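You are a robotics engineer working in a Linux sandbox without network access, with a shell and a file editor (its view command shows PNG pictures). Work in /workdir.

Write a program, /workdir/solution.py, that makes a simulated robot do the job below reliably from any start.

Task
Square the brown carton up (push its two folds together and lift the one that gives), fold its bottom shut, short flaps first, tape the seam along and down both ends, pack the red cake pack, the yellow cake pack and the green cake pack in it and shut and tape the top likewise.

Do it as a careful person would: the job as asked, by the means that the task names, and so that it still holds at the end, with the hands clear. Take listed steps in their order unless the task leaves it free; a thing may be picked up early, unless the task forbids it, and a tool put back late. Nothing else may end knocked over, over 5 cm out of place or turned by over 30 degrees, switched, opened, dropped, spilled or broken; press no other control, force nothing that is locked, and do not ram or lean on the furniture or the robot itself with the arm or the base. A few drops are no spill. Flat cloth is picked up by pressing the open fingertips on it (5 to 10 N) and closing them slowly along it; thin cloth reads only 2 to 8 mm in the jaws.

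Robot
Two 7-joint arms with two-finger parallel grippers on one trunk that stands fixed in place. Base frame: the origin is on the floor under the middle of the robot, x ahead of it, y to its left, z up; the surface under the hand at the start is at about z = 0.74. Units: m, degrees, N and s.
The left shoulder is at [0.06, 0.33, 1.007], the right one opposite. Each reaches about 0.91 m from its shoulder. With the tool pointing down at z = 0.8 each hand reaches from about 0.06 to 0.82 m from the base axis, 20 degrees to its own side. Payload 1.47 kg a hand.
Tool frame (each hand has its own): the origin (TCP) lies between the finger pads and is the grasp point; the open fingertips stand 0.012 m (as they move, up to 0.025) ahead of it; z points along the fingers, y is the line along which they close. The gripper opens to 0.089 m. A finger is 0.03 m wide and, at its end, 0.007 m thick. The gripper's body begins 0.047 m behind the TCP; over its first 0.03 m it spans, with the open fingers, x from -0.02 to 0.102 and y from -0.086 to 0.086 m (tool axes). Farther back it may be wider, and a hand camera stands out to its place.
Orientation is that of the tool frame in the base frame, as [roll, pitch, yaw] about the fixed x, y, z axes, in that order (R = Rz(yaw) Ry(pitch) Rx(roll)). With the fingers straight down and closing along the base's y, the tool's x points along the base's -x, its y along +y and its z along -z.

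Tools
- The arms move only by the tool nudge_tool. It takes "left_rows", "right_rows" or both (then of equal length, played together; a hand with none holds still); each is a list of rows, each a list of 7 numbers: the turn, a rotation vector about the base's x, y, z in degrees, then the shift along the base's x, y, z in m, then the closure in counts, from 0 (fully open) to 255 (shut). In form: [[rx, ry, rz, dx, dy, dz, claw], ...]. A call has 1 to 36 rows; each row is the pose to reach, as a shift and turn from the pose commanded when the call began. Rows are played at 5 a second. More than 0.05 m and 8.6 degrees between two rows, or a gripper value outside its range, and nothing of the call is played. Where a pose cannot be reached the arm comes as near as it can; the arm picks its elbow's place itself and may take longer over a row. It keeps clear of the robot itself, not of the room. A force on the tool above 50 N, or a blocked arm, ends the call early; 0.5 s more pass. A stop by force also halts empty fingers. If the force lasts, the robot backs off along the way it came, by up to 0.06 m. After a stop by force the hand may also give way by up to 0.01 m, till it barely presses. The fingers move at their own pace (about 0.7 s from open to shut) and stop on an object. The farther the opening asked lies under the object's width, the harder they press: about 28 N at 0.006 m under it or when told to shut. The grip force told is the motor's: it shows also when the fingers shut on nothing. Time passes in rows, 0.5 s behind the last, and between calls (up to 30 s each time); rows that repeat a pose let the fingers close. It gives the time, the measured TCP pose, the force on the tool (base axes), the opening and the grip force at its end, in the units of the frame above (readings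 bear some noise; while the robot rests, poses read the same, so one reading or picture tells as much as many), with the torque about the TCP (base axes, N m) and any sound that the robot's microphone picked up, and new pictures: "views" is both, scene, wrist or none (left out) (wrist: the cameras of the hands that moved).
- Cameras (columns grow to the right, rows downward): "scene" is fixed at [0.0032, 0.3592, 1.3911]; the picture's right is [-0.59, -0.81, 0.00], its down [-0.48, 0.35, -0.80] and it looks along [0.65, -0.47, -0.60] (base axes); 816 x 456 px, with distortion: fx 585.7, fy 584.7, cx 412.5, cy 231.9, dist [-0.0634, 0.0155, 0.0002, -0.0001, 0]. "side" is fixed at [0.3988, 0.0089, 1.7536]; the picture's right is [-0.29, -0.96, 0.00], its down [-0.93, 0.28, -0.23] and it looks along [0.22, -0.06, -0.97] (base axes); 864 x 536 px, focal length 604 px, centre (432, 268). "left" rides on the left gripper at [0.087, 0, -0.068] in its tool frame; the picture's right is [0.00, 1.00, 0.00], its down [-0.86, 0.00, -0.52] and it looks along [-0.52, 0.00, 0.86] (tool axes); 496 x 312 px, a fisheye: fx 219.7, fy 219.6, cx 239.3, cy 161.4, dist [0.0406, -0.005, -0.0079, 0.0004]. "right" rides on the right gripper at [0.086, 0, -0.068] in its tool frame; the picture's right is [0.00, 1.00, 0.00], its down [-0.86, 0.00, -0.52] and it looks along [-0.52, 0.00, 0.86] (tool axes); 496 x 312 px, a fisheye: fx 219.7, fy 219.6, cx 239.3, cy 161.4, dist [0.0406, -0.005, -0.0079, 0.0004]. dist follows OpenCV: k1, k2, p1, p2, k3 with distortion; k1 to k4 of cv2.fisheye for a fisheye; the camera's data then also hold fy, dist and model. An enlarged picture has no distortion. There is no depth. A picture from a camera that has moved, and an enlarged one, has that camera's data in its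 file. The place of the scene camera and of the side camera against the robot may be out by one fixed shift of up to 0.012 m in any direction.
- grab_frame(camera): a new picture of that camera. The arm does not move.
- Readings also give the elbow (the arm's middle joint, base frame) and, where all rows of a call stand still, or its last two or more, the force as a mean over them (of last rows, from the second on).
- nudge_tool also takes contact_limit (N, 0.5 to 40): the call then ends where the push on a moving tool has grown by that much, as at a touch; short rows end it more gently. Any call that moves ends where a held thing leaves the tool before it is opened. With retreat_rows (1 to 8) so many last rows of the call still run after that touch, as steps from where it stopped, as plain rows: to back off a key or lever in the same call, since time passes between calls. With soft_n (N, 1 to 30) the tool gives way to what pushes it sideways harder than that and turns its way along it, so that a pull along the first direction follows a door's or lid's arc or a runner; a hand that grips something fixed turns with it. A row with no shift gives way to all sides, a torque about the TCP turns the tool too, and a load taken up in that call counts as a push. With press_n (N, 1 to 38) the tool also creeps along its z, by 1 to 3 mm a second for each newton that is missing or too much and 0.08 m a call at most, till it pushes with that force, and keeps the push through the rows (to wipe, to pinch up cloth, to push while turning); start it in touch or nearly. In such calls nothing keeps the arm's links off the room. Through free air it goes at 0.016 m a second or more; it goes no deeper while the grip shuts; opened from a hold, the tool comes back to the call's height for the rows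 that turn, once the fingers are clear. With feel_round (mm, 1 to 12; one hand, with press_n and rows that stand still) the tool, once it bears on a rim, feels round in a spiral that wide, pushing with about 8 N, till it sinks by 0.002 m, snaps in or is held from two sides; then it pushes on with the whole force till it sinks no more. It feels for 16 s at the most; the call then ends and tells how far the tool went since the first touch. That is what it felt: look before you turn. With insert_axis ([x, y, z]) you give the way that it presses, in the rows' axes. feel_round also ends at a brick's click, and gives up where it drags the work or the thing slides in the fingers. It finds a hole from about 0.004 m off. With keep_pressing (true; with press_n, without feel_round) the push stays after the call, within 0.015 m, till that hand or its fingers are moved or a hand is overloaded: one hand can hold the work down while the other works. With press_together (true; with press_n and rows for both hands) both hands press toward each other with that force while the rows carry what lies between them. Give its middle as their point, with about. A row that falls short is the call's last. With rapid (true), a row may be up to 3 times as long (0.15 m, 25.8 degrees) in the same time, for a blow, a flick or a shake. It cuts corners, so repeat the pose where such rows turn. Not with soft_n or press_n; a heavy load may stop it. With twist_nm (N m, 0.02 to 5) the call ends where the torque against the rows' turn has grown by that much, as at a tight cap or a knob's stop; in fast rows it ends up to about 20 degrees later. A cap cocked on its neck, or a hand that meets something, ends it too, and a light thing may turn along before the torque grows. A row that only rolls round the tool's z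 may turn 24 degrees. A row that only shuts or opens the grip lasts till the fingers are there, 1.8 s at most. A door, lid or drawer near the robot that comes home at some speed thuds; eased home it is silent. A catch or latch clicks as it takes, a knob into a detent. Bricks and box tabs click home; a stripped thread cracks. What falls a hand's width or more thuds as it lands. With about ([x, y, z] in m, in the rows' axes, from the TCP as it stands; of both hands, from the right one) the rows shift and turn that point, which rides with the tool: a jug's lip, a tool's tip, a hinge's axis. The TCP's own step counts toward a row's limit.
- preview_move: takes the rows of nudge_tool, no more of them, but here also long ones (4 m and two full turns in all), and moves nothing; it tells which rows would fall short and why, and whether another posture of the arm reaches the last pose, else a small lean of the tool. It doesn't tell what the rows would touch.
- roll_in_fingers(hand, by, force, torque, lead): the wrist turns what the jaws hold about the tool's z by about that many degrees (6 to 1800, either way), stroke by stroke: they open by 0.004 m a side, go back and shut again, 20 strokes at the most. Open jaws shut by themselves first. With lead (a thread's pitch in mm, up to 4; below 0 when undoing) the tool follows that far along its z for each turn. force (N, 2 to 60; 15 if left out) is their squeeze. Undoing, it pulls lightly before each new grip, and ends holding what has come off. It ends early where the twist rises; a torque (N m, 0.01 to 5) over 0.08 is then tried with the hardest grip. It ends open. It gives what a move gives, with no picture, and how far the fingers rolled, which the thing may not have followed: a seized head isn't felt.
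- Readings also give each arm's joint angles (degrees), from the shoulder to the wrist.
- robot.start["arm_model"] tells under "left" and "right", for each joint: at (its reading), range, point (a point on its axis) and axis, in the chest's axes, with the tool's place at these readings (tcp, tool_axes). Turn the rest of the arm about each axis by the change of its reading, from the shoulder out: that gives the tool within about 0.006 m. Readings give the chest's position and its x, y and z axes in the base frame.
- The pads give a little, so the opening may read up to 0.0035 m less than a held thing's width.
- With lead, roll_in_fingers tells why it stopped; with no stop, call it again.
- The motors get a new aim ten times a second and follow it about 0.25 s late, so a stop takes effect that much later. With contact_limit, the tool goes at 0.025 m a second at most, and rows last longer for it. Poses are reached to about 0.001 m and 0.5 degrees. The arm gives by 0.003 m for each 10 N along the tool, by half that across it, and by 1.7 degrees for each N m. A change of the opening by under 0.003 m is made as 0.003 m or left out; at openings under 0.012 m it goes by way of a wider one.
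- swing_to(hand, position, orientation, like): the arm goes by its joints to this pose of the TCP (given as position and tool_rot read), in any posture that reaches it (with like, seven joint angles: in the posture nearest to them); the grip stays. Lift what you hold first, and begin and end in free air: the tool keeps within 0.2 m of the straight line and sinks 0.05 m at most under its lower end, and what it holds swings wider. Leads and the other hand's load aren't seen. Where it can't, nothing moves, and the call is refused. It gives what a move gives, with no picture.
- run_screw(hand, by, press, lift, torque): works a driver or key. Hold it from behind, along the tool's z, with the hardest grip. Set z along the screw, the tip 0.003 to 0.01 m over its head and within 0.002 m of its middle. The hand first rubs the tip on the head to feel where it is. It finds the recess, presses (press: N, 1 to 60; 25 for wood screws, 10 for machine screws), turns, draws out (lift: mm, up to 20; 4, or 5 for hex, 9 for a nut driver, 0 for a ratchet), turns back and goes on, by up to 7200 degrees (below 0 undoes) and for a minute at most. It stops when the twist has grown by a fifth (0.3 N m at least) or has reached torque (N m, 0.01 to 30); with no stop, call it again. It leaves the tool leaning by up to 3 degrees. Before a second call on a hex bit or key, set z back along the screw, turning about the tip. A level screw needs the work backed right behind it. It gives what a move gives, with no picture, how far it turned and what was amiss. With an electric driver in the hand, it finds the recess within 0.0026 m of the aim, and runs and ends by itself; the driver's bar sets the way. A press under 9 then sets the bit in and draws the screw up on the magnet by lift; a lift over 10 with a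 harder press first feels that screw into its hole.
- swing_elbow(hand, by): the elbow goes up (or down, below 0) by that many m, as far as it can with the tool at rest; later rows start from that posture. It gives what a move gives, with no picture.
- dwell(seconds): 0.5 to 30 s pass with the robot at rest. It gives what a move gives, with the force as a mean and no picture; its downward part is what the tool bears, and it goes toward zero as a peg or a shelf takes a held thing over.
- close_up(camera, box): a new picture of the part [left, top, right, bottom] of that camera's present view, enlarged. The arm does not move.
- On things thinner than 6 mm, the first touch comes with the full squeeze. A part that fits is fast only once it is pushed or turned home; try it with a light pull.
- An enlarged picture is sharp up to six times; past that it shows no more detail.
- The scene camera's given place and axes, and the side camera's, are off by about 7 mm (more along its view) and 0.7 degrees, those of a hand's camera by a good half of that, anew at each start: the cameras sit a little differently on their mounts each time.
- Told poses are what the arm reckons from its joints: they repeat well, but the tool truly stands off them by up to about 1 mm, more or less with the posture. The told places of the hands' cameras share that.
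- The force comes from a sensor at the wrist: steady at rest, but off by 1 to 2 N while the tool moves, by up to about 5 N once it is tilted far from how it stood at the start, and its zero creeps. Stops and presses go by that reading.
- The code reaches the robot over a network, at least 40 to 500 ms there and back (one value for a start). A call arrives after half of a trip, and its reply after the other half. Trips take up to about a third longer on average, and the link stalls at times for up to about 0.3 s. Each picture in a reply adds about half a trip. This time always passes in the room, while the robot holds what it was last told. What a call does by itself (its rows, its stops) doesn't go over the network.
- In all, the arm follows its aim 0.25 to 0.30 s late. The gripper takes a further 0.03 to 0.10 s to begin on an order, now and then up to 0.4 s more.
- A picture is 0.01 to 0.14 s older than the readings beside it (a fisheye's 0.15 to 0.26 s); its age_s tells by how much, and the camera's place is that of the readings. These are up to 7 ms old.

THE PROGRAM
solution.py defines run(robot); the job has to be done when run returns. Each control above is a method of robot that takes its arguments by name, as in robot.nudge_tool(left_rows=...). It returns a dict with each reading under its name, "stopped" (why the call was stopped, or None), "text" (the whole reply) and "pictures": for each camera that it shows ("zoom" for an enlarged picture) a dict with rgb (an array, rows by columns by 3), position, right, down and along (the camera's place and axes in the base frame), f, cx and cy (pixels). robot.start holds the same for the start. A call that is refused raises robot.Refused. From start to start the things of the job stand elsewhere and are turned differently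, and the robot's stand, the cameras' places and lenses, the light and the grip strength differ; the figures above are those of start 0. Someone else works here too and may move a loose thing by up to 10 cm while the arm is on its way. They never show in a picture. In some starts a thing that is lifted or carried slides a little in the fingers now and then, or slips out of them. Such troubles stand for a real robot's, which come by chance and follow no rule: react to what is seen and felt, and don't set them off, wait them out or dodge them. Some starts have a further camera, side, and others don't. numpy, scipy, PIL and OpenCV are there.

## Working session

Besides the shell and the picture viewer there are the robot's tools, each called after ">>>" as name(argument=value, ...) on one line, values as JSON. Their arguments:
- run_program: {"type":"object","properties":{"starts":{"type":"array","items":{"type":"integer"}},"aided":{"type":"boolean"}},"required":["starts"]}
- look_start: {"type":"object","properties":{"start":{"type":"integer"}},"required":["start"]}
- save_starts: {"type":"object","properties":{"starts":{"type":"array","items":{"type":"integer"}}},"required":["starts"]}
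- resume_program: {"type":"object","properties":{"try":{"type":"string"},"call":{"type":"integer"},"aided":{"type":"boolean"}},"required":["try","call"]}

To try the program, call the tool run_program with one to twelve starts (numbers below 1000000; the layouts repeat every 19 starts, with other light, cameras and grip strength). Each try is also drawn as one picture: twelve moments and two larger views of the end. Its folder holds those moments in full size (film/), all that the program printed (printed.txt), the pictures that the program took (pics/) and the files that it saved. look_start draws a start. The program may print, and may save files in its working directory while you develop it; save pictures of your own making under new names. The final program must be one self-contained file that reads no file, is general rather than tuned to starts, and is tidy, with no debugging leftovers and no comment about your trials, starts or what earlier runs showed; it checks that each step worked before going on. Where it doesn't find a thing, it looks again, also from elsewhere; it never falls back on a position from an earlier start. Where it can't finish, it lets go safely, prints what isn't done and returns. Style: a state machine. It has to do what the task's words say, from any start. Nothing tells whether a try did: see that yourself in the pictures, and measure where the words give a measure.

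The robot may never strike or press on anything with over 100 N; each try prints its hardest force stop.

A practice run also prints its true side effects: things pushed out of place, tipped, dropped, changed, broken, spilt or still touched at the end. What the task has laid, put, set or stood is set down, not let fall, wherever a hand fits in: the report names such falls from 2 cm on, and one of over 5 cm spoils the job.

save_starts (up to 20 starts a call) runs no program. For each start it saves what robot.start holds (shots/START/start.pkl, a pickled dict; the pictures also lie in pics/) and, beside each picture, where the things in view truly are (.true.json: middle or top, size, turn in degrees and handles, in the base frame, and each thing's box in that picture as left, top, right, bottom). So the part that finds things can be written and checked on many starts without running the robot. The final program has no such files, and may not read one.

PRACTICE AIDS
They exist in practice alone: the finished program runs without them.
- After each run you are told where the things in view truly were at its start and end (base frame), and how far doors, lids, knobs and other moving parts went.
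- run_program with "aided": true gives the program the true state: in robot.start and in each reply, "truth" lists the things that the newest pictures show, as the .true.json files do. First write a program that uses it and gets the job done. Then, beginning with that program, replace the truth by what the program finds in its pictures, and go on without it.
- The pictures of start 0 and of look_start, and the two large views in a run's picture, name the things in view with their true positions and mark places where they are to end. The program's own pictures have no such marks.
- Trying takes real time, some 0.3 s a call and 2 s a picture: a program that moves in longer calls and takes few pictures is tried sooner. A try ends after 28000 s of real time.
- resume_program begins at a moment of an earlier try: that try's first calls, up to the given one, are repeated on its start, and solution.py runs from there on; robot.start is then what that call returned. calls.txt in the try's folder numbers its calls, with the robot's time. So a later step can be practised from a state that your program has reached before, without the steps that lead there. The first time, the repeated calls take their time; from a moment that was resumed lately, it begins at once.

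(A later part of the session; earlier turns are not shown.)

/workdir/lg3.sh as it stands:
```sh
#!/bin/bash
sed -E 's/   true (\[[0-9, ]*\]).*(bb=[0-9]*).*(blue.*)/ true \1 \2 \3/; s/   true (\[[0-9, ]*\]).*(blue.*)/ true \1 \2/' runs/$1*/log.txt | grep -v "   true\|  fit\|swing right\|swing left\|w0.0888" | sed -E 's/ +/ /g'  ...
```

```bash
cd /workdir && sed -n 1,560p dev/f_job.py
```

```text
# ---------------------------------------------------------------------------------------------- the job

def flap_pose(carton, flap, angle, R, claw, face=1, aside=0.0, radius=0.062):
    """The pose with the fingertips on a flap's outer (1) or inner face (-1), when it is folded in by that angle."""
    hinge, inward = carton.hinge(flap)
    up, normal = Z * cos(angle) + inward * sin(angle), face * (Z * sin(angle) - inward * cos(angle))
    return tips_on(hinge + aside * carton.level_axes()[0] + radius * up + normal * BOARD / 2, normal, R, claw)


def footprints(places, length, width):
    """Points all over a rectangle (from and to, along its own x and y), for each place x, y, yaw of it."""
    u, v = (a.ravel() for a in np.meshgrid(np.linspace(*length, 7), np.linspace(*width, 5)))
    x, y, yaw = np.asarray(places, float).T[..., None]
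    return np.stack([x + u * cos(yaw) - v * sin(yaw), y + u * sin(yaw) + v * cos(yaw), TABLE + 0.01 + 0 * (x + u)], -1)


class Seam:
    """The way of the gun's roller: up the right wall of a shut carton, along its top and down its left wall.

    A station on it is how far ahead of the top's middle the roller is, how high over it, and the gun's rake."""
    WALL, TAIL, FORCE = LENGTH / 2 + BOARD + Gun.ROLLER_RADIUS, 0.052, 6.5

    def __init__(self, carton, gun, first_rake):
        self.gun, self.ahead = gun, -carton.level_axes()[0]
        self.top = carton.middle() + (LONG_HINGE + BOARD / 2) * Z
        self.up = [(-self.WALL, z, first_rake) for z in (-self.TAIL, -0.005)]
        self.over = [(s, Gun.ROLLER_RADIUS, np.interp(s, [-0.104, 0.104], [first_rake, 43]))
                     for s in (-0.104, -0.07, -0.035, 0.01, 0.06, 0.104)]
        self.down = [(self.WALL, z, 43) for z in (-0.009, -self.TAIL)]

    def point(self, s, z):
        return self.top + s * self.ahead + z * Z

    def pose(self, station, ahead=0.0, up=0.0):
        """The pose of the hand that has the roller at a station, or that far off it."""
        s, z, rake = station
        axes = np.column_stack([-self.ahead * cos(rake) - Z * sin(rake), Z * cos(rake) - self.ahead * sin(rake),
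                                np.cross(Z, self.ahead)])
        return self.gun.hand_for(axes, self.point(s + ahead, z + up) - axes @ Gun.ROLLER)

    def give(self, station, inward):
        """How far the roller yields to one newton, most of it by twisting the wrist."""
        lever = np.cross(self.point(*station[:2]) - self.pose(station).p, inward)
        return 0.0003 + 0.03 * lever @ lever

    def route(self):
        return [self.pose(self.up[0], -0.05, 0.01), self.pose(self.up[0], -0.02),
                *map(self.pose, self.up + self.over + self.down),
                self.pose(self.down[1], 0.02, 0.04), self.pose(self.down[1], 0.025, 0.1)]


class Job:
    """The state machine. Each state does one step, checks it, and names the next state."""
    TRIES, VISITS = 4, 25
    DIP = 62  # how steeply the gun hangs from its handle's end
    SLAB = box([0.5, 0, TABLE / 2], EYE, [1.6, 2.4, TABLE])
    NOWHERE = (-3, 0, -90)

    def __init__(self, robot):
        self.hands = Hands(robot)
        self.cameras = {h: Camera() for h in HANDS}
        self.carton = Carton(False, False, *self.NOWHERE, 2, give=(0, 0))
        self.packs = [Pack(colour, *self.NOWHERE) for colour in PACKS]
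        self.gun, self.leaflet, self.table = Gun(*self.NOWHERE), Leaflet(*self.NOWHERE), None
        self.held = None  # what a hand carries
        self.slipped = None  # what has left the jaws and has yet to be seen to
        self.home = None  # the pose from which the last thing was taken
        self.former = []  # the carton as it was before a turn that may have failed
        self.packed = {}  # for each colour in the carton, how far to the right of the middle that pack lies
        self.flawed = []  # the ends on which tape is not seen all along its way, even after more strips
        self.ends_taped, self.count = 0, collections.Counter()

    def run(self, state='survey'):
        visits, troubles = collections.Counter(), collections.Counter()
        while state != 'done':
            visits[state] += 1
            if visits[state] > self.VISITS or max(troubles.values(), default=0) >= self.TRIES:
                self.give_up()
                break
            try:
                state = getattr(self, state)()
            except Exception as trouble:  # a failed check, a refused call, or a reckoning that broke down
                print(f'{state}: {trouble}')
                troubles[state, self.ends_taped, len(self.packed)] += 1
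                self.hands.effort = 1 + max(troubles.values()) // 2
                state = 'survey' if state == 'survey' else 'recover'
        self.report()

    def report(self):
        """Tell what is not done."""
        steps = {'squaring the carton up': self.carton.numbers[3] > 80,
                 'shutting and taping its bottom': self.ends_taped,
                 **{f'packing the {pack.name}': pack.colour in self.packed for pack in self.packs},
                 'shutting and taping its top': self.ends_taped == 2,
                 **{f'taping its {end} without a gap': False for end in self.flawed},
                 'putting down what is held': not self.held, 'seeing to what has slipped': not self.slipped}
        left = ', '.join(step for step, done in steps.items() if not done)
        print(f'Not done: {left}.' if left else 'The carton is packed, and taped at both ends.')

    # ------------------------------------------------------------------------------------------ after a trouble

    def withdraw(self):
        """Lift both hands clear. Jaws that have closed on what they are not to carry let go of it first."""
        hands, ways = self.hands, {}
        clear = corners(self.carton.bulk())[:, 2].max() + 0.05
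        if self.held and not self.gripping():
            self.slipped, self.held.tool = self.held.thing, hands.pose(self.held.hand)
            self.unload(*self.held.pose())
        for hand in HANDS:
            if hands.squeezes(hand) and not len(hands.load[hand]):
                hands.grip(hand, claw_for(hands.width(hand) + 0.02))
            balls, aim = hands.balls(hand), hands.aim[hand]
            rise = clear - (balls[:, 2] - balls[:, 3]).min()
            if rise > 0:
                ways[hand] = [shifted(aim, z * Z - 0.015 * aim.R[:, 2]) for z in (0, rise)]
        if ways:
            with contextlib.suppress(Trouble):
                hands.move(0.06, **ways)

    def recover(self):
        """Draw back, and put down what is held."""
        self.withdraw()
        if self.held:
            self.put_back()
        return 'find_gun' if self.slipped is self.gun else 'find_pack' if self.slipped else 'take_stock'

    def find_pack(self):
        self.look(self.carton, tilts=(0, 8))
        self.look(self.slipped, any_shape=True)
        self.note_pack(self.slipped)
        self.slipped = None
        return 'take_stock'

    def find_gun(self):
        """Look from several sides how the gun lies after a fall, and whether it is back in its place."""
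        gun, views = self.gun, []
        inward = unit((self.hands.arms['right'].shoulder - gun.middle()) * [1, 1, 0])
        sides = ((50, 80), (110, 130), (165, 195), (-70, -100), (0, 25))
        for (farthest, away), bearings in itertools.product(((0.6, 0.42), (0.45, 0.5)), sides):
            target = gun.middle() + inward * shortfall(farthest, self.reach('right', gun.middle()))
            with contextlib.suppress(NoWay):
                self.watch(away, (0, 15, 30), right=(target, bearings))
                views += self.views('right')
                if len(views) >= 3 and (sighting := gun.fallen(views, self.others(gun))):
                    break
        else:
            raise Trouble('the tape gun is not to be seen')
        gun.become(sighting)
        self.notice(views, gun)
        (axes, origin), (home_axes, home) = gun.pose(), self.home
        if np.linalg.norm(origin - home) > 0.022 or Rotation.from_matrix(axes.T @ home_axes).magnitude() > 0.25:
            on_rim = abs(axes[2, 2]) < 0.35 and (origin + axes @ Gun.ROLL)[2] < TABLE + 0.07
            return 'topple_gun' if on_rim and self.count['topples'] < 2 else 'fetch_gun'
        gun.become(Gun(*gun.numbers[:3]))
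        self.slipped, self.count['topples'] = None, 0
        return 'take_stock'

    def topple_gun(self):
        """Tip over a gun that stands on its roll with a rising stroke: onto its side plate, if there is room there."""
        hands, gun, (axes, origin) = self.hands, self.gun, self.gun.pose()
        hub, out = origin + axes @ Gun.ROLL, -unit(axes[:, 2] * [1, 1, 0])
        landing = hub + 0.1 * out - 0.02 * Z
        if min(inside(landing, self.table), distance(landing, self.others(gun))) < 0.035:
            out = -out

        def push(facing, tilt):
            R = frame(lean(heading(facing), tilt), heading(facing))
            stroke = (-0.065, 0.1), (-0.065, 0), (-0.045, 0.005), (0.005, 0.043), (0.035, 0.05), (0.035, 0.1)
            return [Pose(hub + s * out + z * Z - R[:, 2] * fingertip(255), R, 255) for s, z in stroke]

        self.count['topples'] += 1
        way = hands.plan('right', itertools.product(range(0, 360, 30), (0, -15, 15, -30, 30)), push, self.room(gun),
                         [gun.bulk()] * 6)
        self.approach(right=way)
        hands.move(0.05, touch=8, right=way.poses[1:])
        return 'find_gun'

    def fetch_gun(self):
        """Bring the fallen gun back to its place: level if it can be had so, else hanging from its handle's end."""
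        hands, gun, (axes, origin) = self.hands, self.gun, self.gun.pose()
        if axes[2, 2] > cos(30) and self.gun_grasps():
            self.pick_up(self.firm_grip(), self.gun_grasps()[0], 255)
            self.put_back()
            return 'find_gun'
        roll = 90 * np.rint(bearing([axes[2, 2], -axes[2, 1]]) / 90)
        slope = -np.degrees(np.arcsin(axes[2, 0]))
        dips = np.linspace(slope, max(slope, self.DIP), 5)

        def grip(pitch, side, heel=0):
            return Held(gun, 'right', Gun.HANDLE - 0.038 * X, pitch + slope, side, roll, True, heel)

        def take(*how):
            arc = grip(*how).arc(axes, origin, dips, 50)
            return [shifted(arc[0], 0.1 * Z), shifted(arc[0], 0.05 * Z), *arc, shifted(arc[-1], 0.08 * Z)]

        def lay(*how):
            return self.way_down(grip(*how).pivoted(dips[-1] - slope), self.DIP)

        grips, heels = ((-25, -10, 5, 15, 30, 40), (-1, 1)), (-55, 55, -125, 125) if abs(roll) == 90 else (0,)
        takes = hands.plans('right', itertools.product(*grips), take, self.room(gun), seeds=40)
        lays = hands.plans('right', itertools.product(*grips, heels), lay, self.room(gun), seeds=40)
        pairs = [(one, other) for one in takes for other in lays if one.option == other.option[:2]]
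        if not pairs:
            return 'slide_gun'
        up, down = max(pairs, key=lambda pair: pair[0].score + pair[1].score - abs(pair[1].option[2]) / 100)
        self.pick_up(grip(*down.option), up, 255)
        self.held = self.held.pivoted(dips[-1] - slope)
        self.feel()
        self.put_back()
        return 'find_gun'

    def slide_gun(self):
        """Slide a fallen gun that cannot be taken to where its handle is free and in reach, and toward its place."""
        gun, (axes, origin) = self.gun, self.gun.pose()
        home = footprints([(*self.home[1][:2], bearing(self.home[0][:, 0]))], *gun.outline)
        top = origin + axes @ Gun.ROLL + Z / max(abs(axes[2, 2]) / 0.027, np.hypot(*axes[:2, 2]) / 0.053)

        def amiss(body):
            handle = body[:, 14]
            return (shortfall(0.6, self.reach('right', handle)) + 0.25 * np.linalg.norm(body - home, axis=-1).mean(1)
                    + 2 * shortfall(distance(handle, self.others(gun, *self.packs)), 0.12))

        require(self.slide(gun, amiss, top, (-70, -35, 0, 35, 70), 20, 110),
                'the tape gun can neither be taken nor slid', NoWay)
        return 'find_gun'

    def take_stock(self):
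        """See what shape the carton is in, and go on from there."""
        self.look(self.carton, any_shape=True)
        carton, self.former = self.carton, []
        angle, short, long = carton.numbers[3], carton.numbers[4:6].min(), carton.numbers[6:].min()
        if not carton.standing:
            if angle < 10:
                self.carton = Carton(False, False, *carton.numbers[:3], 2, give=(0, 0))
                return 'make_room'
            return 'turn_over' if carton.is_shut() else 'square' if angle < 60 else 'true_up'
        unpacked = carton.other_end_shut and len(self.packed) < len(self.packs)
        if carton.is_shut() and not unpacked:
            return 'check_tape'
        if self.astray():
            return 'straighten'
        return 'spread_flaps' if unpacked else 'fold_short' if short < 45 else 'fold_long' if long < 25 else 'take_gun'

    def straighten(self):
        """Set the standing carton back on its spot."""
        carton = self.carton
        self.carry(Carton(True, carton.other_end_shut, *self.work_spot(), carton.numbers[3], carton.numbers[4:]), 0)
        return 'take_stock'

    def give_up(self):
        """Let go safely."""
        for step in (self.withdraw, self.put_back, self.set_down, self.withdraw):
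            try:
                if self.held or step == self.withdraw:
                    step()
            except Exception as trouble:
                print(f'letting go: {trouble}')

    # ------------------------------------------------------------------------------------------ looking

    def loose(self):
        return [thing for thing in (self.carton, *self.packs, self.gun) if not (self.held and self.held.thing is thing)]

    def others(self, *but):
        """The boxes of all that stands on the table."""
        return [b for thing in (*self.loose(), self.leaflet) if thing not in but for b in thing.bulk()]

    def room(self, *but):
        """The boxes for the arms to keep clear of."""
        return [self.SLAB, *self.others(*but, *self.contents())]

    def park(self, hand):
        """Move an arm out of the other's way."""
        def aside(x, y, facing):
            return [Pose(np.array([x, y if hand == 'left' else -y, TABLE + 0.28]), frame(-Z, heading(facing)), 0)]

        way = self.hands.plan(hand, itertools.product((0.35, 0.45), (0.36, 0.45), range(0, 360, 45)), aside,
                              self.room(), beside=[self.hands.balls(OTHER[hand])])
        self.hands.travel(hand, way, self.room())

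    def approach(self, **ways):
        """Bring the hands to where their ways begin, one after the other. An arm that is in the way steps aside."""
        def gap(hand):
            swept = ways[hand].balls[:1] if OTHER[hand] in ways else ways[hand].balls
            return ball_gap(np.vstack(swept), self.hands.balls(OTHER[hand])).min()

        order = sorted(ways, key=gap, reverse=True)
< truncated lines 290-291 >
...r[0]])
        for hand in order:
            self.hands.travel(hand, ways[hand], self.room())

    def watch(self, away=0.38, tilts=(10, 20), **sights):
        """Bring hands' cameras to look at points, each from one of some bearings, counted round its own side."""
        def plans(hand, target, bearings):
            def make(round_by, tilt):
                out = heading(round_by if hand == 'left' else -round_by)
                R = frame(lean(out, tilt), out)
                return [Pose(target - R @ [0.087 - away * sin(19), 0, away * cos(19) - 0.068], R, 0)]

            ways = self.hands.plans(hand, itertools.product(bearings, tilts), make, self.room())
            require(ways, f'the {hand} hand cannot get to look there', NoWay)
            return ways

        ways = {hand: plans(hand, *sight) for hand, sight in sights.items()}
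        best = {hand: ways[hand][0] for hand in ways}
        self.approach(**(self.hands.pair(ways['left'], ways['right']) if len(ways) == 2 else best))

    def views(self, *hands):
        self.hands.wait(0.5)
        balls = np.vstack([self.hands.balls(h) for h in HANDS])
        return [View(self.hands.call('grab_frame', camera=h)['pictures'][h], self.cameras[h], balls) for h in hands]

    def sight(self, views, thing, reach=0.15, shapes=()):
        """The thing as these views show it best, in its own shape or one of the others."""
        fits = [locate(shape, views, self.others(thing), self.table, reach) for shape in (thing, *shapes)]
        return max(fits, key=Thing.merit)

    def doubt(self, views, thing, sighting, margin):
        """Take a sighting back to the thing's known place, unless it fits better than there by this margin."""
        nearby = copy.copy(thing)
        nearby.spread = np.array([0.002, 0.002, 1, *thing.spread[3:]])
        adjust([nearby], views, self.others(thing), (6, 3, 3))
        if sighting.quality < nearby.quality + margin:
            sighting.numbers, sighting.quality, sighting.seen = nearby.numbers, nearby.quality, nearby.seen
        return sighting

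    def notice(self, views, but):
        """Note if things other than that one are plainly somewhere else."""
        for thing in self.loose():
            if thing not in (but, self.slipped, *self.contents()):
                sighting = self.sight(views, thing)
                if sighting.found() and sighting.quality > 0.7 and sighting.apart_from(thing):
                    if self.doubt(views, thing, sighting, 0.25).apart_from(thing):
                        thing.become(sighting)

    def look(self, thing, hands=HANDS, bearings=(90, 120, 150), tilts=(10, 20), any_shape=False):
        """Find where a thing is now, if need be from other sides."""
        for round_by, away, reach in ((bearings, 0.38, 0.15), ((40, 60, 175), 0.44, 9.0), ((100, 135), 0.52, 9.0)):
            try:
                self.watch(away, tilts, **{hand: (thing.middle(), round_by) for hand in hands})
            except NoWay:
                continue
            views = self.views(*hands)
            self.notice(views, thing)
            shapes = thing.shapes() + self.former * (thing is self.carton) if any_shape else ()
            sighting = self.sight(views, thing, reach, shapes)
            if sighting.found():
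                thing.become(sighting)
                return views
        raise Trouble(f'the {thing.name} is not to be seen')

    def confirm(self, thing, *hands):
        """Make sure that a thing is still where it was when the hands set out."""
        views = self.views(*hands)
        sighting = self.doubt(views, thing, self.sight(views, thing), 0.1)
        if sighting.found() and sighting.apart_from(thing):
            thing.become(sighting)
            raise Trouble(f'the {thing.name} has moved')
        require(sighting.seen < 25 or sighting.quality > 0.35, f'the {thing.name} is not where it was')

    def survey(self):
        """Look over the table from all sides, find the things, and learn how the cameras sit on the hands."""
        views, further = self.views(*HANDS), 0.08 * self.count['surveys']
        self.count['surveys'] += 1
        for bearings, left, right in (((80, 100), 0.12, -0.3), ((10, 30), 0.05, -0.35), ((-80, -100), 0.2, -0.5)):
            x = 0.55 + further * (bearings[0] != 10)
            self.watch(0.45, (0, 8), left=(np.array([x, left, TABLE]), bearings),
                       right=(np.array([x, right, TABLE]), bearings))
            views += self.views(*HANDS)
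        self.table = self.hands.table = Plan(views).table()
        for thing in (*self.loose(), self.leaflet):
            thing.become(self.sight(views, thing, 9.0))
        adjust(self.loose(), views, self.leaflet.bulk(), (8, 5, 3, 3), list(self.cameras.values()))
        adjust([self.leaflet], views, self.others(self.leaflet))
        require(all(thing.found() for thing in self.loose()), 'not all things are found')
        return 'make_room'

    # ------------------------------------------------------------------------------------------ holding

    def gripping(self):
        hands, held = self.hands, self.held
        return hands.squeezes(held.hand) and abs(hands.width(held.hand) - held.width) < 0.005

    def unload(self, axes, origin):
        """Note that the held thing has left the hand in this pose."""
        self.held.thing.numbers = np.array([*origin[:2], bearing(axes[:, 0]), *0 * self.held.thing.numbers[3:]])
        self.hands.load[self.held.hand], self.held = (), None

    def pick_up(self, held, way, claw):
        """Go down round a thing along the first three poses of a way, close the jaws, and lift it along the rest."""
        hands, hand, thing = self.hands, held.hand, held.thing
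        self.approach(**{hand: way})
        self.confirm(thing, hand)
        hands.move(0.08, **{hand: way.poses[1:2]})
        require(not hands.move(0.03, touch=6, **{hand: way.poses[2:3]}),
                f'the fingers do not go down round the {thing.name}')
        hands.grip(hand, claw)
        require(abs(hands.width(hand) - held.width) < 0.005, f'the {thing.name} is not between the jaws')
        self.held, hands.load[hand] = held, held.balls()
        if thing is not self.slipped:
            self.home = thing.pose()
        hands.move(0.06, **{hand: [pose._replace(claw=claw) for pose in way.poses[3:]]})
        require(self.gripping(), f'the {thing.name} has left the jaws')

    def feel(self):
        """See how the held thing sits in the jaws."""
        hands, held = self.hands, self.held
        require(self.gripping(), f'the {held.thing.name} has left the jaws')
        with hands.laden(held.hand, ()):
            views = self.views(held.hand)
        held.tool, held.squeezed = hands.pose(held.hand), hands.width(held.hand)
        held.become(held.as_shown(*views))
        hands.load[held.hand] = held.balls()

    def way_down(self, held, dip):
        """For the hanging gun: onto its nose, and drawn out till it lies in its place or leans so as to tip there."""
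        axes, origin = self.home
        tilted = axes @ turn(X, held.heel)
        axes, origin = tilted, origin + (axes - tilted) @ Gun.ROLL
        origin = origin + (TABLE - corners(placed([b for _, b in held.parts()], axes, origin))[:, 2].min()) * Z
        arc = held.arc(axes, origin, np.linspace(dip, 1, 7), 255)
        return [shifted(arc[0], 0.07 * Z), *arc]

    def put_back(self):
        """Set the held thing down where it was taken from."""
        hands, held, (axes, origin) = self.hands, self.held, self.home
        hand, claw = held.hand, hands.aim[held.hand].claw

        def level():
            return [held.hand_for(axes, origin, claw, z) for z in (0.045, 0.015, 0)]

        def plans(more):
            make = (lambda: self.way_down(held, self.DIP + more)) if held.hangs else level
            with hands.laden(hand, ()):
                return hands.plans(hand, [()], make, self.room(), seeds=80)

        for _ in range(3):
            ways = plans(0) or plans(-12) or plans(12)
            self.approach(**{hand: hands.handiest(hand, ways, hands.joints(hand), self.room())})
            pivot = held.numbers[2]
            self.feel()
            if abs(held.numbers[2] - pivot) < 12:
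                break
        if held.hangs:
            nose = held.pose()[0][:, 0] @ (axes @ [[1, 0], [0, 0], [0, -1]])
            down = [pose._replace(R=hands.aim[hand].R) for pose in self.way_down(held, bearing(nose))]
            hands.move(0.05, touch=15, **{hand: down})
            require(hands.aim[hand].p[2] < TABLE + 0.09, 'the tape gun does not lie down')
        else:
            hands.move(0.06, **{hand: level()[1:2]})
            require(hands.shift(hand, -0.027 * Z, 0.02, touch=3), f'the table is not felt under the {held.thing.name}')
        self.unload(axes, origin)
        hands.grip(hand, claw_for(held.width + (0.05 if held.hangs else 0.025)))
        hands.shift(hand, 0.1 * Z)

    def set_down(self):
        """Lower the held thing onto whatever is under it, and let go."""
        hands, hand = self.hands, self.held.hand
        hands.shift(hand, (TABLE + 0.03 - hands.aim[hand].p[2]) * Z, 0.03, touch=4)
        self.held.tool = hands.pose(hand)
        self.unload(*self.held.pose())
        hands.grip(hand, 0)

    # ------------------------------------------------------------------------------------------ making room

    def reach(self, hand, points):
        return np.linalg.norm((points - self.hands.arms[hand].shoulder)[..., :2], axis=-1)

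    def hand_at(self, thing):
        return 'left' if self.reach('left', thing.middle()) < self.reach('right', thing.middle()) + 0.07 else 'right'

    def work_spot(self, pack_weight=10):
        """Where the carton is to stand: near to both shoulders, turned so that the gun can run along its seam."""
        places = np.array(list(itertools.product(np.arange(0.4, 0.72, 0.01), np.arange(-0.32, 0, 0.01), (-65, -72))))
        base = footprints(places, (-0.11, 0.11), (-0.085, 0.085))
        around = footprints(places, (-0.15, 0.15), (-0.13, 0.13))
        packs = [pack.bulk()[0] for pack in self.packs if pack.colour not in self.packed]
        cost = (np.hypot(places[:, 0] - 0.5, 0.8 * (places[:, 1] + 0.13)) + 0.001 * np.abs(places[:, 2] + 72)
                + 20 * shortfall(inside(base, self.table).min(1), -0.005)
                + 3 * shortfall(0.675, self.reach('left', base.mean(1)))
                + 5 * shortfall(distance(around, self.others(self.carton, *self.packs)).min(1), 0.05)
                + pack_weight * shortfall(distance(around, packs).min(1), 0.015))
        return places[cost.argmin()]

    def astray(self):
        """Whether the standing carton is off its spot. The more trouble there has been, the less is allowed."""
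        x, y, yaw = (self.carton.numbers[:3] - self.work_spot()) * min(self.hands.effort, 2)
        return np.hypot(x, y) > 0.036 or abs(yaw) > 10

    def drag(self, hand, thing, point, goal, force, claw):
        """Set the fingertips on a point of a thing and slide it to a new x, y and yaw."""
        hands, origin = self.hands, thing.pose()[1] * [1, 1, 0]

        def make(facing, tilt):
            R, poses = frame(lean(heading(facing), tilt), heading(facing)), []
            for f, z in ((0, 0.07), (0, 0.006), (0.33, 0), (0.67, 0), (1, 0), (1, 0.07)):
                spin = turn(Z, f * (goal[2] - thing.numbers[2]))
                at = origin + f * ([*goal[:2], 0] - origin) + spin @ (point - origin)
                poses.append(tips_on(at + z * Z, Z, spin @ R, claw))
            return poses

        options = itertools.product(range(0, 360, 30), (0, -15, 15, -30, 30, -45, 45))
        way = hands.plan(hand, options, make, self.room(thing))
        self.approach(**{hand: way})
        self.confirm(thing, hand)
        zero = hands.force(hand)
        hands.move(0.03, touch=5, **{hand: way.poses[1:2]})
        hands.press(hand, -Z, force, zero)
        down = hands.aim[hand].p - way.poses[1].p + 0.006 * Z
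        require(down[2] < 0.012, f'the {thing.name} stands higher than it seemed')
        stuck = hands.move(0.03, touch=15, **{hand: [shifted(pose, down) for pose in way.poses[2:5]]})
        require(not stuck, f'the {thing.name} does not slide')
        hands.move(0.1, **{hand: way.poses[5:]})
        thing.numbers = np.array([*goal, *thing.numbers[3:]])

    def slide(self, thing, amiss, point, turns=(0,), force=3.5, claw=200):
        """Slide a thing to the nearest free place at which nothing is amiss with its footprint. Tell if there was one.

        On its way it had better not brush a pack, and may not touch anything else."""
        shifts = np.array(list(itertools.product(np.arange(-20, 16) * 0.013, np.arange(-20, 24) * 0.013, turns)))
        bodies = np.array([footprints(thing.numbers[:3] + f * shifts, *thing.outline) for f in np.linspace(0, 1, 8)])
        cost = (np.hypot(*shifts.T[:2]) + 6 * amiss(bodies[-1])
                + 20 * shortfall(inside(bodies[-1], self.table).min(1), 0.02))
        for weight, others in ((8, self.others(thing)), (100, self.others(thing, *self.packs))):
            gaps = distance(bodies, others)
            cost += weight * shortfall(gaps.min(0), np.minimum(gaps[0], 0.008)).max(1)
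            cost += 2 * shortfall(gaps[-1].min(1), 0.03)
        best = sorted(cost.reshape(-1, len(turns)).argmin(0) * len(turns) + np.arange(len(turns)), key=cost.__getitem__)
        for shift, hand in itertools.product(shifts[best], (self.hand_at(thing), OTHER[self.hand_at(thing)])):
            with contextlib.suppress(NoWay):
                if shift.any():
                    self.drag(hand, thing, point, thing.numbers[:3] + shift, force, claw)
                return shift.any()
        return False

    def slide_pack(self, pack, amiss):
        if slid := self.slide(pack, amiss, pack.middle() + Z * pack.size[2] / 2):
            self.count['slides'] += 1
            self.look(pack, [self.hand_at(pack)])
        return slid

    def make_room(self):
        """Clear the packs off the spot where the carton is to stand, the leftmost first and far enough for the rest."""
        x, y, yaw = self.work_spot(pack_weight=1)
        zone = [box([x, y, TABLE], turn(Z, yaw), [0.30, 0.26, 0.1])]
        in_way = [pack for pack in self.packs
                  if distance(corners(pack.bulk()), zone).min() < 0.005 and self.count['slides'] < 4]
        for behind, pack in reversed([*enumerate(sorted(in_way, key=lambda pack: pack.numbers[1]))]):
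            if self.slide_pack(pack, lambda body: shortfall(distance(body, zone).min(1), 0.03 + 0.08 * behind)
                               + 0.4 * shortfall(0.62, self.reach('left', body.mean(1)))):
                return 'make_room'
        return 'bring_carton'

    def bring_carton(self):
        """Slide the flat carton to where both hands can get at its folds."""
        carton, spot = self.carton, self.work_spot()
        now = carton.numbers[:3]
```

```bash
cd /workdir && sed -n 340,530p dev/f_eyes.py
```

```text
class Gun(Thing):
    """The tape gun: x runs along the handle toward the roller, z along the roll's axle, away from the side plate.

    It belongs on that plate. Its last three numbers count only after a fall: pitch, roll, how far it is raised."""
    name, yaws, period = 'tape gun', np.arange(-180, 180, 6), 360
    HANDLE, ROLL, ROLLER = np.array([[-0.0915, -0.0175, 0.029], [0.033, 0.01, 0.029], [0.140, -0.049, 0.029]])
    NOSE = ROLLER + 0.012 * X
    ROLLER_RADIUS = 0.014
    size = np.array([0.128, 0.022, 0.034])  # of the handle, between the jaws
    swivel = 8  # how far it is apt to pivot in the jaws
    outline = (-0.153, 0.153), (-0.06, 0.06)

    def __init__(self, x, y, yaw, *tumble):
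        self.spread = np.array([0.05, 0.05, 20, *((15, 15, 0.03) if tumble else (0, 0, 0))])
        self.tolerance = 0.018 if tumble else 0.007
        super().__init__(x, y, yaw, *(tumble or (0, 0, 0)))
        self.marks = self.marks[(self.marks[:, 0] == 0) | (self.marks[:, 1] != 0)]  # of the discs, only the rims

    def pose(self):
        x, y, yaw, pitch, roll, rise = self.numbers
        axes = turn(Z, yaw) @ turn(Y, pitch) @ turn(X, roll)
        return axes, [x, y, TABLE + rise] + self.ROLL[2] * (Z - axes[:, 2])

    def balls(self):
        return np.array([*((*(self.ROLL + 0.028 * heading(a)), 0.031) for a in range(0, 360, 60)),
                         (0.14, -0.049, 0.042, 0.016), (0.14, -0.049, 0.016, 0.016), (0.105, -0.03, 0.029, 0.028),
                         (-0.14, -0.0175, 0.029, 0.018), (-0.11, -0.0175, 0.029, 0.018)])

    @staticmethod
    @functools.cache
    def parts():
        return [('blue', box(Gun.HANDLE + 0.0025 * X, EYE, [0.128, 0.022, 0.028])),
                *((f'blue hub {s}', b) for s in (-1, 1) for b in disc(Gun.ROLL + s * 0.0248 * Z, 0.0365, 0.002)),
                *(('tape', b) for b in disc(Gun.ROLL, 0.053, 0.0496)),
                ('', box([0.115, -0.042, 0.027], EYE, [0.078, 0.042, 0.05])),
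                ('', box([0.012, -0.011, 0.001], EYE, [0.105, 0.064, 0.002])),
                ('', box([0.085, -0.028, 0.001], turn(Z, -44), [0.1, 0.04, 0.002]))]

    def pattern(self):
        return [('blue', 0.04, (-0.15, -0.03, -0.029, -0.006), 1), ('blue', 0.053, (0.005, 0.061, -0.018, 0.038), 1),
                ('tape', 0.053, (-0.02, 0.086, -0.043, 0.063), 1)]

    def bulk(self):
        return placed([self.parts()[0][1], box([0.067, 0, 0.029], EYE, [0.174, 0.125, 0.058])], *self.pose())

    def settle(self):
        """Set a fallen gun that seems to lie about on the table exactly on it. Tell whether it can lie as it seems."""
        lowest = corners(self.boxes())[:, 2].min() - TABLE
        if abs(lowest) < 0.02:
            self.numbers[5] -= lowest
        self.spread[3:] = 0
        return lowest > -0.02

    def rolled(self, roll):
        """A fallen gun with its handle where this one's is, and that roll."""
        other = Gun(*self.numbers[:4], roll, self.numbers[5])
        other.numbers[[0, 1, 5]] += self.middle() - other.middle()
        return other

    def fallen(self, views, others):
        """The gun as these views show it best after a fall, if they do."""
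        def fitted(guesses):
            for guess in guesses:
                adjust([guess], views, others)
            return sorted(guesses, key=Thing.merit, reverse=True)

        fits = fitted(self.guesses(views))
        fits += fitted([fit.rolled(roll) for fit in fits[:3] for roll in (0, 90, 180, 270)])
        likely = [fit for fit in fits if fit.quality > 0.42 and fit.seen > 60 and fit.settle()]
        return max(likely, key=Thing.merit, default=None)

    def guesses(self, views, count=8):
        """Poses of any kind near to here that have the handle where all views show blue, and the roll in its place."""
        def share(kind, points):
            sums = sum(v.read(np.dstack([v.kinds[kind] * v.free, v.free]), points) for v in views)
            return sums[..., 0] / np.maximum(sums[..., 1], 2)

        grid = np.mgrid[-0.45:0.45:0.008, -0.45:0.45:0.008, 0.012:0.3:0.008].reshape(3, -1).T
        grid += [*self.numbers[:2], TABLE]
        blue, chance = grid[share('blue', grid) > 0.6], np.random.default_rng(0)
        if not len(blue):
            return []
        ends = chance.choice(blue, (2, 40000))
        tail, head = ends[:, np.argsort(np.abs(np.linalg.norm(ends[1] - ends[0], axis=1) - 0.09))[:6000]]
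        line = head - tail
        angles = np.column_stack([bearing(line.T), -bearing([np.hypot(*line.T[:2]), line[:, 2]]),
                                  45 * chance.integers(8, size=len(line))])
        turns = Rotation.from_euler('ZYX', angles, degrees=True).as_matrix()

        def at(points):
            return tail[:, None] + (np.array(points) - self.HANDLE + 0.052 * X) @ turns.transpose(0, 2, 1)

        ring = at([self.ROLL + 0.043 * heading(a) for a in range(-20, 201, 44)])
        scores = (2 * share('blue', at([self.HANDLE + s * X for s in np.linspace(-0.055, 0.045, 6)])).mean(1)
                  - 0.5 * share('blue', at([self.HANDLE - 0.072 * X]))[:, 0] + share('tape', ring).mean(1)
                  + 0.3 * share('pack', at([self.ROLLER]))[:, 0])
        scores -= 30 * shortfall(ring[..., 2].min(1), TABLE - 0.005)
        middles, found = at([self.ROLL * Z])[:, 0], []
        for _ in range(count):
            k = scores.argmax()
            found.append(Gun(*middles[k, :2], *angles[k], middles[k, 2] - TABLE - self.ROLL[2]))
            alike = np.abs(wrap(angles - angles[k])).max(1) < 30
            scores[alike & (np.linalg.norm(middles - middles[k], axis=1) < 0.05)] = -1
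        return found


class Held(Thing):
    """A thing in a hand's jaws. They come down its z to a point of it and close across its y; or they are rolled from
    there about its x. They are pitched toward that x, with the camera on that side (1) or on the other (-1).

    Its numbers: how far they have slid along and across it since, and pivoted, and how far it seems to lie aside."""
    least_seen, least_quality = 8, 0.42

    def __init__(self, thing, hand, point, pitch, side=1, roll=0, hangs=False, heel=0):
        self.thing, self.hand, self.point, self.pitch, self.side = thing, hand, np.array(point), pitch, side
        self.rolled, self.hangs, self.tool = turn(X, roll), hangs, None
        self.heel = heel  # how far a hanging gun is to be rolled when it is laid down
        self.width = self.squeezed = abs(self.rolled[:, 1] @ thing.size)
        super().__init__(0, 0, 0, 0)
        self.marks = thing.marks

    def parts(self):
        return self.thing.parts()

    def grip(self):
        """The tool's axes and place in the thing's frame."""
        along, up, pivot, _ = self.numbers
        axes = self.rolled @ turn(Y, -self.pitch - pivot) @ frame(-Z, self.side * X)
        return axes, self.point + self.rolled @ [along, 0, up] - 0.013 * self.hangs * axes[:, 2]

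    def pose(self):
        R, p = self.grip()
        return self.tool.R @ R.T, self.tool.p + self.tool.R @ (self.numbers[3] * Y - R.T @ p)

    def hand_for(self, axes, origin, claw=255, lift=0.0):
        """The pose of the hand that gives the thing this pose, or one that much higher."""
        R, p = self.grip()
        return Pose(origin + axes @ p + lift * Z, axes @ R, claw)

    def balls(self):
        (R, p), balls = self.grip(), self.thing.balls()
        return np.column_stack([(balls[:, :3] - p) @ R, balls[:, 3] + 0.02 * self.hangs])

    def pivoted(self, angle):
        other = copy.copy(self)
        other.numbers = self.numbers + [0, 0, angle, 0]
        return other

    def roll_shown(self, view):
        """How much of the gun's roll shows in its colours; its blue hub counts for half, as the handle is blue too."""
        rim = corners(self.boxes()[self.kinds == 'tape'])
        points = rim.mean(0) + np.array([0.3, 0.6, 0.85])[:, None, None] * (rim - rim.mean(0))
        return view.read(np.maximum(view.kinds['tape'], view.kinds['blue'] / 2), points).mean()

    def as_shown(self, view):
        """This hold as the view shows it, if it does. A slide across the jaws looks much like a pivot, and so it
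        counts only where it shows plainly."""
        if self.hangs:
            fit = max((self.pivoted(angle) for angle in range(-45, 46, 3)), key=lambda fit: fit.roll_shown(view))
            return fit if fit.roll_shown(view) > 0.3 else self
        firm, slid = self.pivoted(0), self.pivoted(0)
        for fit, across in ((firm, 0.0015), (slid, 0.006)):
            fit.spread = np.array([0.006, across, self.thing.swivel, 0.0015])
            adjust([fit], [view], [], (16, 10, 5, 3, 3))
        fit = slid if slid.quality > firm.quality + 0.15 or not firm.found() else firm
        return fit if fit.found() else self

    def raised(self, axes, origin, dip):
        """The pose of a gun that the jaws have raised from this one till it dips by that angle. It rolls on its roll
        while its nose is in the air, and then turns about its nose."""
        jaws = axes @ self.rolled[:, 1]
        turned = turn(jaws * np.sign(jaws @ np.cross(Z, axes[:, 0])), dip + np.degrees(np.arcsin(axes[2, 0]))) @ axes
        before, after = (max(0, R[2] @ (Gun.NOSE - Gun.ROLL)) for R in (axes, turned))
        return turned, origin + (axes - turned) @ Gun.NOSE + (after - before) * Z

    def arc(self, axes, origin, dips, claw):
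        """Poses of the hand that raise or lower the gun about its nose. The hand does not turn: the gun pivots."""
        poses = [self.raised(axes, origin, dip) for dip in dips]
        places = [at + R @ self.point for R, at in poses]
        return [shifted(self.hand_for(*poses[0], claw), place - places[0]) for place in places]


class Leaflet(Thing):
    """A leaning board; its origin is the middle of its lower edge."""
    period = 360

    def parts(self):
        slope = turn(X, 63)
        return [('white', box(slope @ [0, 0.1485, -0.001], slope, [0.42, 0.297, 0.002])),
                ('', box([0, 0.165, 0.125], EYE, [0.40, 0.055, 0.25]))]
```

```bash
cd /workdir && for s in 244 245; do echo "#### $s"; ./lg3.sh 069_start$s | sed -n '/DROP/,$p' | head -44; done; echo "#### 228"; ./lg3.sh 069_start228 | tail -30
```

```text
#### 244
DROP at 0.91 [ 0.607 -0.368 1.059]
 [228] nudge t=424 R[ 0.607 -0.368 1.059] F[-0.5 0.4 -0.3] w0.0679 g0 
 [230] nudge t=428 R[ 0.607 -0.368 1.059] F[-0.4 0.4 -0.1] w0.0000 g21 
tape: let go
== recover call 230 t=428 cpu=96
 [231] nudge t=429 L[ 0.47 -0.05 1.061] F[-0.2 0.8 1.4] w0.0889 g0 
== find_gun call 231 t=429 cpu=96
 [237] nudge t=438 R[ 0.65 -0.502 1.098] F[-0.2 0. -0.2] w0.0889 g0 
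 true [239] bb=52 blue[0.547, -0.412, 0.789]39/90
 true [242] bb=52 blue[0.547, -0.412, 0.789]39/90
 true [246] bb=52 blue[0.547, -0.412, 0.789]39/90
 fallen Gun[ 0.547 -0.404][ 38.47 -21.984 279.71 0.025] q0.75/161
== fetch_gun call 246 t=446 cpu=107
 [247] nudge t=460 R[ 0.593 -0.466 1.098] F[-0.5 0.3 -0.4] w0.0722 g0 
 true [251] bb=52 blue[0.547, -0.412, 0.789]39/90
 [252] nudge t=467 R[ 0.448 -0.489 0.823] F[-0.5 -0.1 0. ] w0.0722 g0 
 [253] nudge t=469 R[ 0.449 -0.488 0.773] F[ 0. -0.2 -0.5] w0.0722 g0 
 [254] nudge t=471 R[ 0.449 -0.489 0.773] F[ 0. -0.2 -0.5] w0.0374 g27 
 [255] nudge t=478 R[ 0.552 -0.472 1.119] F[-0.2 0. -4.6] w0.0351 g28 
 true [257] bb=52 blue[0.646, -0.386, 1.119]40/85
 feel [ 0. 0. 44.984 0. ] q0.00/0
 true [262] bb=52 blue[0.622, -0.605, 0.99]-5/57
 feel [ 0. 0. 50.984 0. ] q0.00/0
 [263] nudge t=501 R[ 0.456 -0.47 0.834] F[-0.5 0.3 -1. ] w0.0339 g28 
fetch_gun: the tape gun does not lie down
== recover call 263 t=501 cpu=114
 [264] nudge t=510 R[ 0.457 -0.48 1.244] F[-0.3 -0.1 -4.7] w0.0339 g28 
 true [267] bb=52 blue[0.624, -0.619, 1.006]-11/56
 feel [ 0. 0. 47.984 0. ] q0.00/0
 [268] nudge t=527 R[ 0.455 -0.472 0.835] F[-1.3 -1.2 0.2] w0.0339 g28 
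recover: the tape gun does not lie down
== recover call 268 t=527 cpu=117
 [269] nudge t=535 R[ 0.454 -0.48 1.218] F[-0.5 0. -4.9] w0.0339 g28 
 true [272] bb=52 blue[0.623, -0.615, 1.001]-9/56
 feel [ 0. 0. 50.984 0. ] q0.00/0
 [273] nudge t=553 R[ 0.455 -0.472 0.836] F[-1.9 -1.6 2.1] w0.0339 g28 
recover: the tape gun does not lie down
== recover call 273 t=553 cpu=121
 [274] nudge t=560 R[ 0.455 -0.48 1.231] F[-0.5 -0.1 -4.6] w0.0339 g28 
 true [277] bb=52 blue[0.624, -0.618, 1.004]-10/56
 feel [ 0. 0. 50.984 0. ] q0.00/0
 [278] nudge t=578 R[ 0.455 -0.472 0.836] F[-1.3 -1.4 2.1] w0.0339 g28 
recover: the tape gun does not lie down
== recover call 278 t=578 cpu=124
#### 245
DROP at 0.85 [ 0.614 -0.397 0.995]
 [211] nudge t=398 R[ 0.614 -0.398 0.995] F[ 0.5 -0.2 -0.1] w0.0680 g0 
 [213] nudge t=402 R[ 0.614 -0.398 0.995] F[ 0.4 -0.3 0. ] w0.0000 g20 
tape: let go
== recover call 213 t=402 cpu=93
 [214] nudge t=404 R[ 0.606 -0.401 1.053] F[ 0.4 -0.1 0. ] w0.0000 g20 
== find_gun call 214 t=404 cpu=93
 [220] nudge t=414 R[ 0.656 -0.501 1.098] F[ 0.3 -0.5 0.2] w0.0887 g0 
 true [222] bb=53 blue[0.65, -0.408, 0.789]114/90
 true [226] bb=53 blue[0.65, -0.408, 0.789]114/90
 true [230] bb=53 blue[0.65, -0.408, 0.789]114/90
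 fallen Gun[ 0.648 -0.404][113.612 -21.095 271.121 0.021] q0.75/260
== fetch_gun call 230 t=423 cpu=103
 [231] nudge t=436 R[ 0.518 -0.486 1.074] F[ 0.2 -0.6 -0.1] w0.0716 g0 
 true [235] bb=53 blue[0.65, -0.408, 0.789]114/90
 [236] nudge t=444 R[ 0.697 -0.515 0.822] F[ 0.3 -0.5 0. ] w0.0716 g0 
 [237] nudge t=447 R[ 0.697 -0.515 0.771] F[ 0.4 -0.6 0.1] w0.0716 g0 
 [238] nudge t=448 R[ 0.697 -0.515 0.772] F[0.7 0.4 0.2] w0.0340 g28 
 [239] nudge t=456 R[ 0.666 -0.43 1.118] F[-0.1 -0.7 -4.2] w0.0340 g28 
 true [241] bb=53 blue[0.634, -0.366, 0.993]115/89
 feel [ 0. 0. 83.095 0. ] q0.00/0
 true [249] bb=53 blue[0.543, -0.317, 0.961]-13/124
 feel [ 0. 0. 53.095 0. ] q0.00/0
 true [259] bb=53 blue[0.44, -0.366, 0.948]-86/125
 feel [ 0. 0. 95.095 0. ] q0.00/0
 true [262] bb=53 blue[0.532, -0.329, 0.952]-22/124
 feel [ 0. 0. 98.095 0. ] q0.00/0
 [263] nudge t=509 R[ 0.392 -0.351 0.926] F[-0.5 -1.7 1.7] w0.0340 g28 stopped=stopped in row 22 (right hand): the force on the tool changed by as muc
fetch_gun: the tape gun does not lie down
== recover call 263 t=509 cpu=122
 [264] nudge t=515 L[0.45 0.45 1.037] F[ 0.2 -0.2 0.2] w0.0887 g0 R[ 0.393 -0.341 1.259] F[ 0.2 -0.7 -4.1] w0.0340 g28 
 true [267] bb=53 blue[0.549, -0.313, 0.962]-11/124
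 feel [ 0. 0. 89.095 0. ] q0.00/0
 [268] nudge t=537 R[ 0.389 -0.455 0.834] F[-1.2 -0.8 2.1] w0.0340 g27 
recover: the tape gun does not lie down
== recover call 268 t=537 cpu=127
 [269] nudge t=544 R[ 0.388 -0.446 1.229] F[ 0. -0.6 -4.4] w0.0340 g28 
 true [272] bb=53 blue[0.558, -0.303, 0.976]-4/124
 feel [ 0. 0. 50.095 0. ] q0.00/0
 true [275] bb=53 blue[0.487, -0.351, 0.948]-50/125
 feel [ 0. 0. 50.095 0. ] q0.00/0
 [276] nudge t=570 R[ 0.399 -0.358 0.917] F[-0.2 -0.6 -2.7] w0.0340 g28 stopped=stopped in row 23 (right hand): the force on the tool changed by as mu
recover: the tape gun does not lie down
== recover call 276 t=570 cpu=137
#### 228
 [460] nudge t=1049 R[ 0.548 -0.399 1.1 ] F[-0.3 0.4 0.1] w0.0680 g0 
 true [469] bb=90 blue[0.674, -0.323, 0.769]57
 [470] nudge t=1067 R[ 0.65 -0.392 0.823] F[-0.1 0.5 0.5] w0.0680 g0 
 [471] nudge t=1070 R[ 0.65 -0.392 0.771] F[-0.7 0.1 3.7] w0.0680 g0 
 [472] nudge t=1072 R[ 0.651 -0.392 0.771] F[0. 0.3 3.8] w0.0220 g28 
 [473] nudge t=1074 R[ 0.65 -0.392 0.814] F[ 0.1 0.7 -3.4] w0.0220 g28 
 true [477] blue[0.681, -0.492, 0.81]1/3
 feel [0.001 0.001 1.976 0.001] q0.82/79
 [478] nudge t=1091 R[ 0.613 -0.511 0.785] F[ 0.2 0.2 -3.6] w0.0220 g28 
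 [479] nudge t=1093 R[ 0.613 -0.512 0.771] F[ 0.6 0.3 -1.8] w0.0220 g28 stopped=stopped in row 6 (right hand): the force on the tool changed by as muc
 [480] nudge t=1095 R[ 0.613 -0.511 0.771] F[0.5 0.2 0.5] w0.0467 g0 
 [481] nudge t=1097 R[ 0.613 -0.51 0.871] F[0.4 0.2 0.4] w0.0467 g0 
== find_gun call 481 t=1097 cpu=242
 [486] nudge t=1106 R[ 0.606 -0.56 1.098] F[0.2 0.6 0.3] w0.0889 g0 
 true [488] blue[0.683, -0.493, 0.769]1
 true [491] blue[0.683, -0.493, 0.769]1
 true [494] blue[0.683, -0.493, 0.769]1
TRIAL 2 ok 196
Traceback (most recent call last):
 File "solution.py", line 2511, in run
 try: job.run(*([snap['state']] if snap else []))
 ~~~~~~~^^^^^^^^^^^^^^^^^^^^^^^^^^^^^^^^^^^^
 File "solution.py", line 2555, in run
 job.look(job.carton, any_shape=True)
 ~~~~~~~~^^^^^^^^^^^^^^^^^^^^^^^^^^^^
 File "solution.py", line 1570, in look
 raise Trouble(f'the {thing.name} is not to be seen')
<run_path>.Trouble: the carton is not to be seen

== end call 516 t=1185 cpu=294 Carton[ 0.486 -0.118][-70.1 91.1 90. 90. 90. 90. ] q0.00/0 red[ 0.583 0.136 -106.861] q0.89/278 yellow[ 0.624 0.279 -18
```

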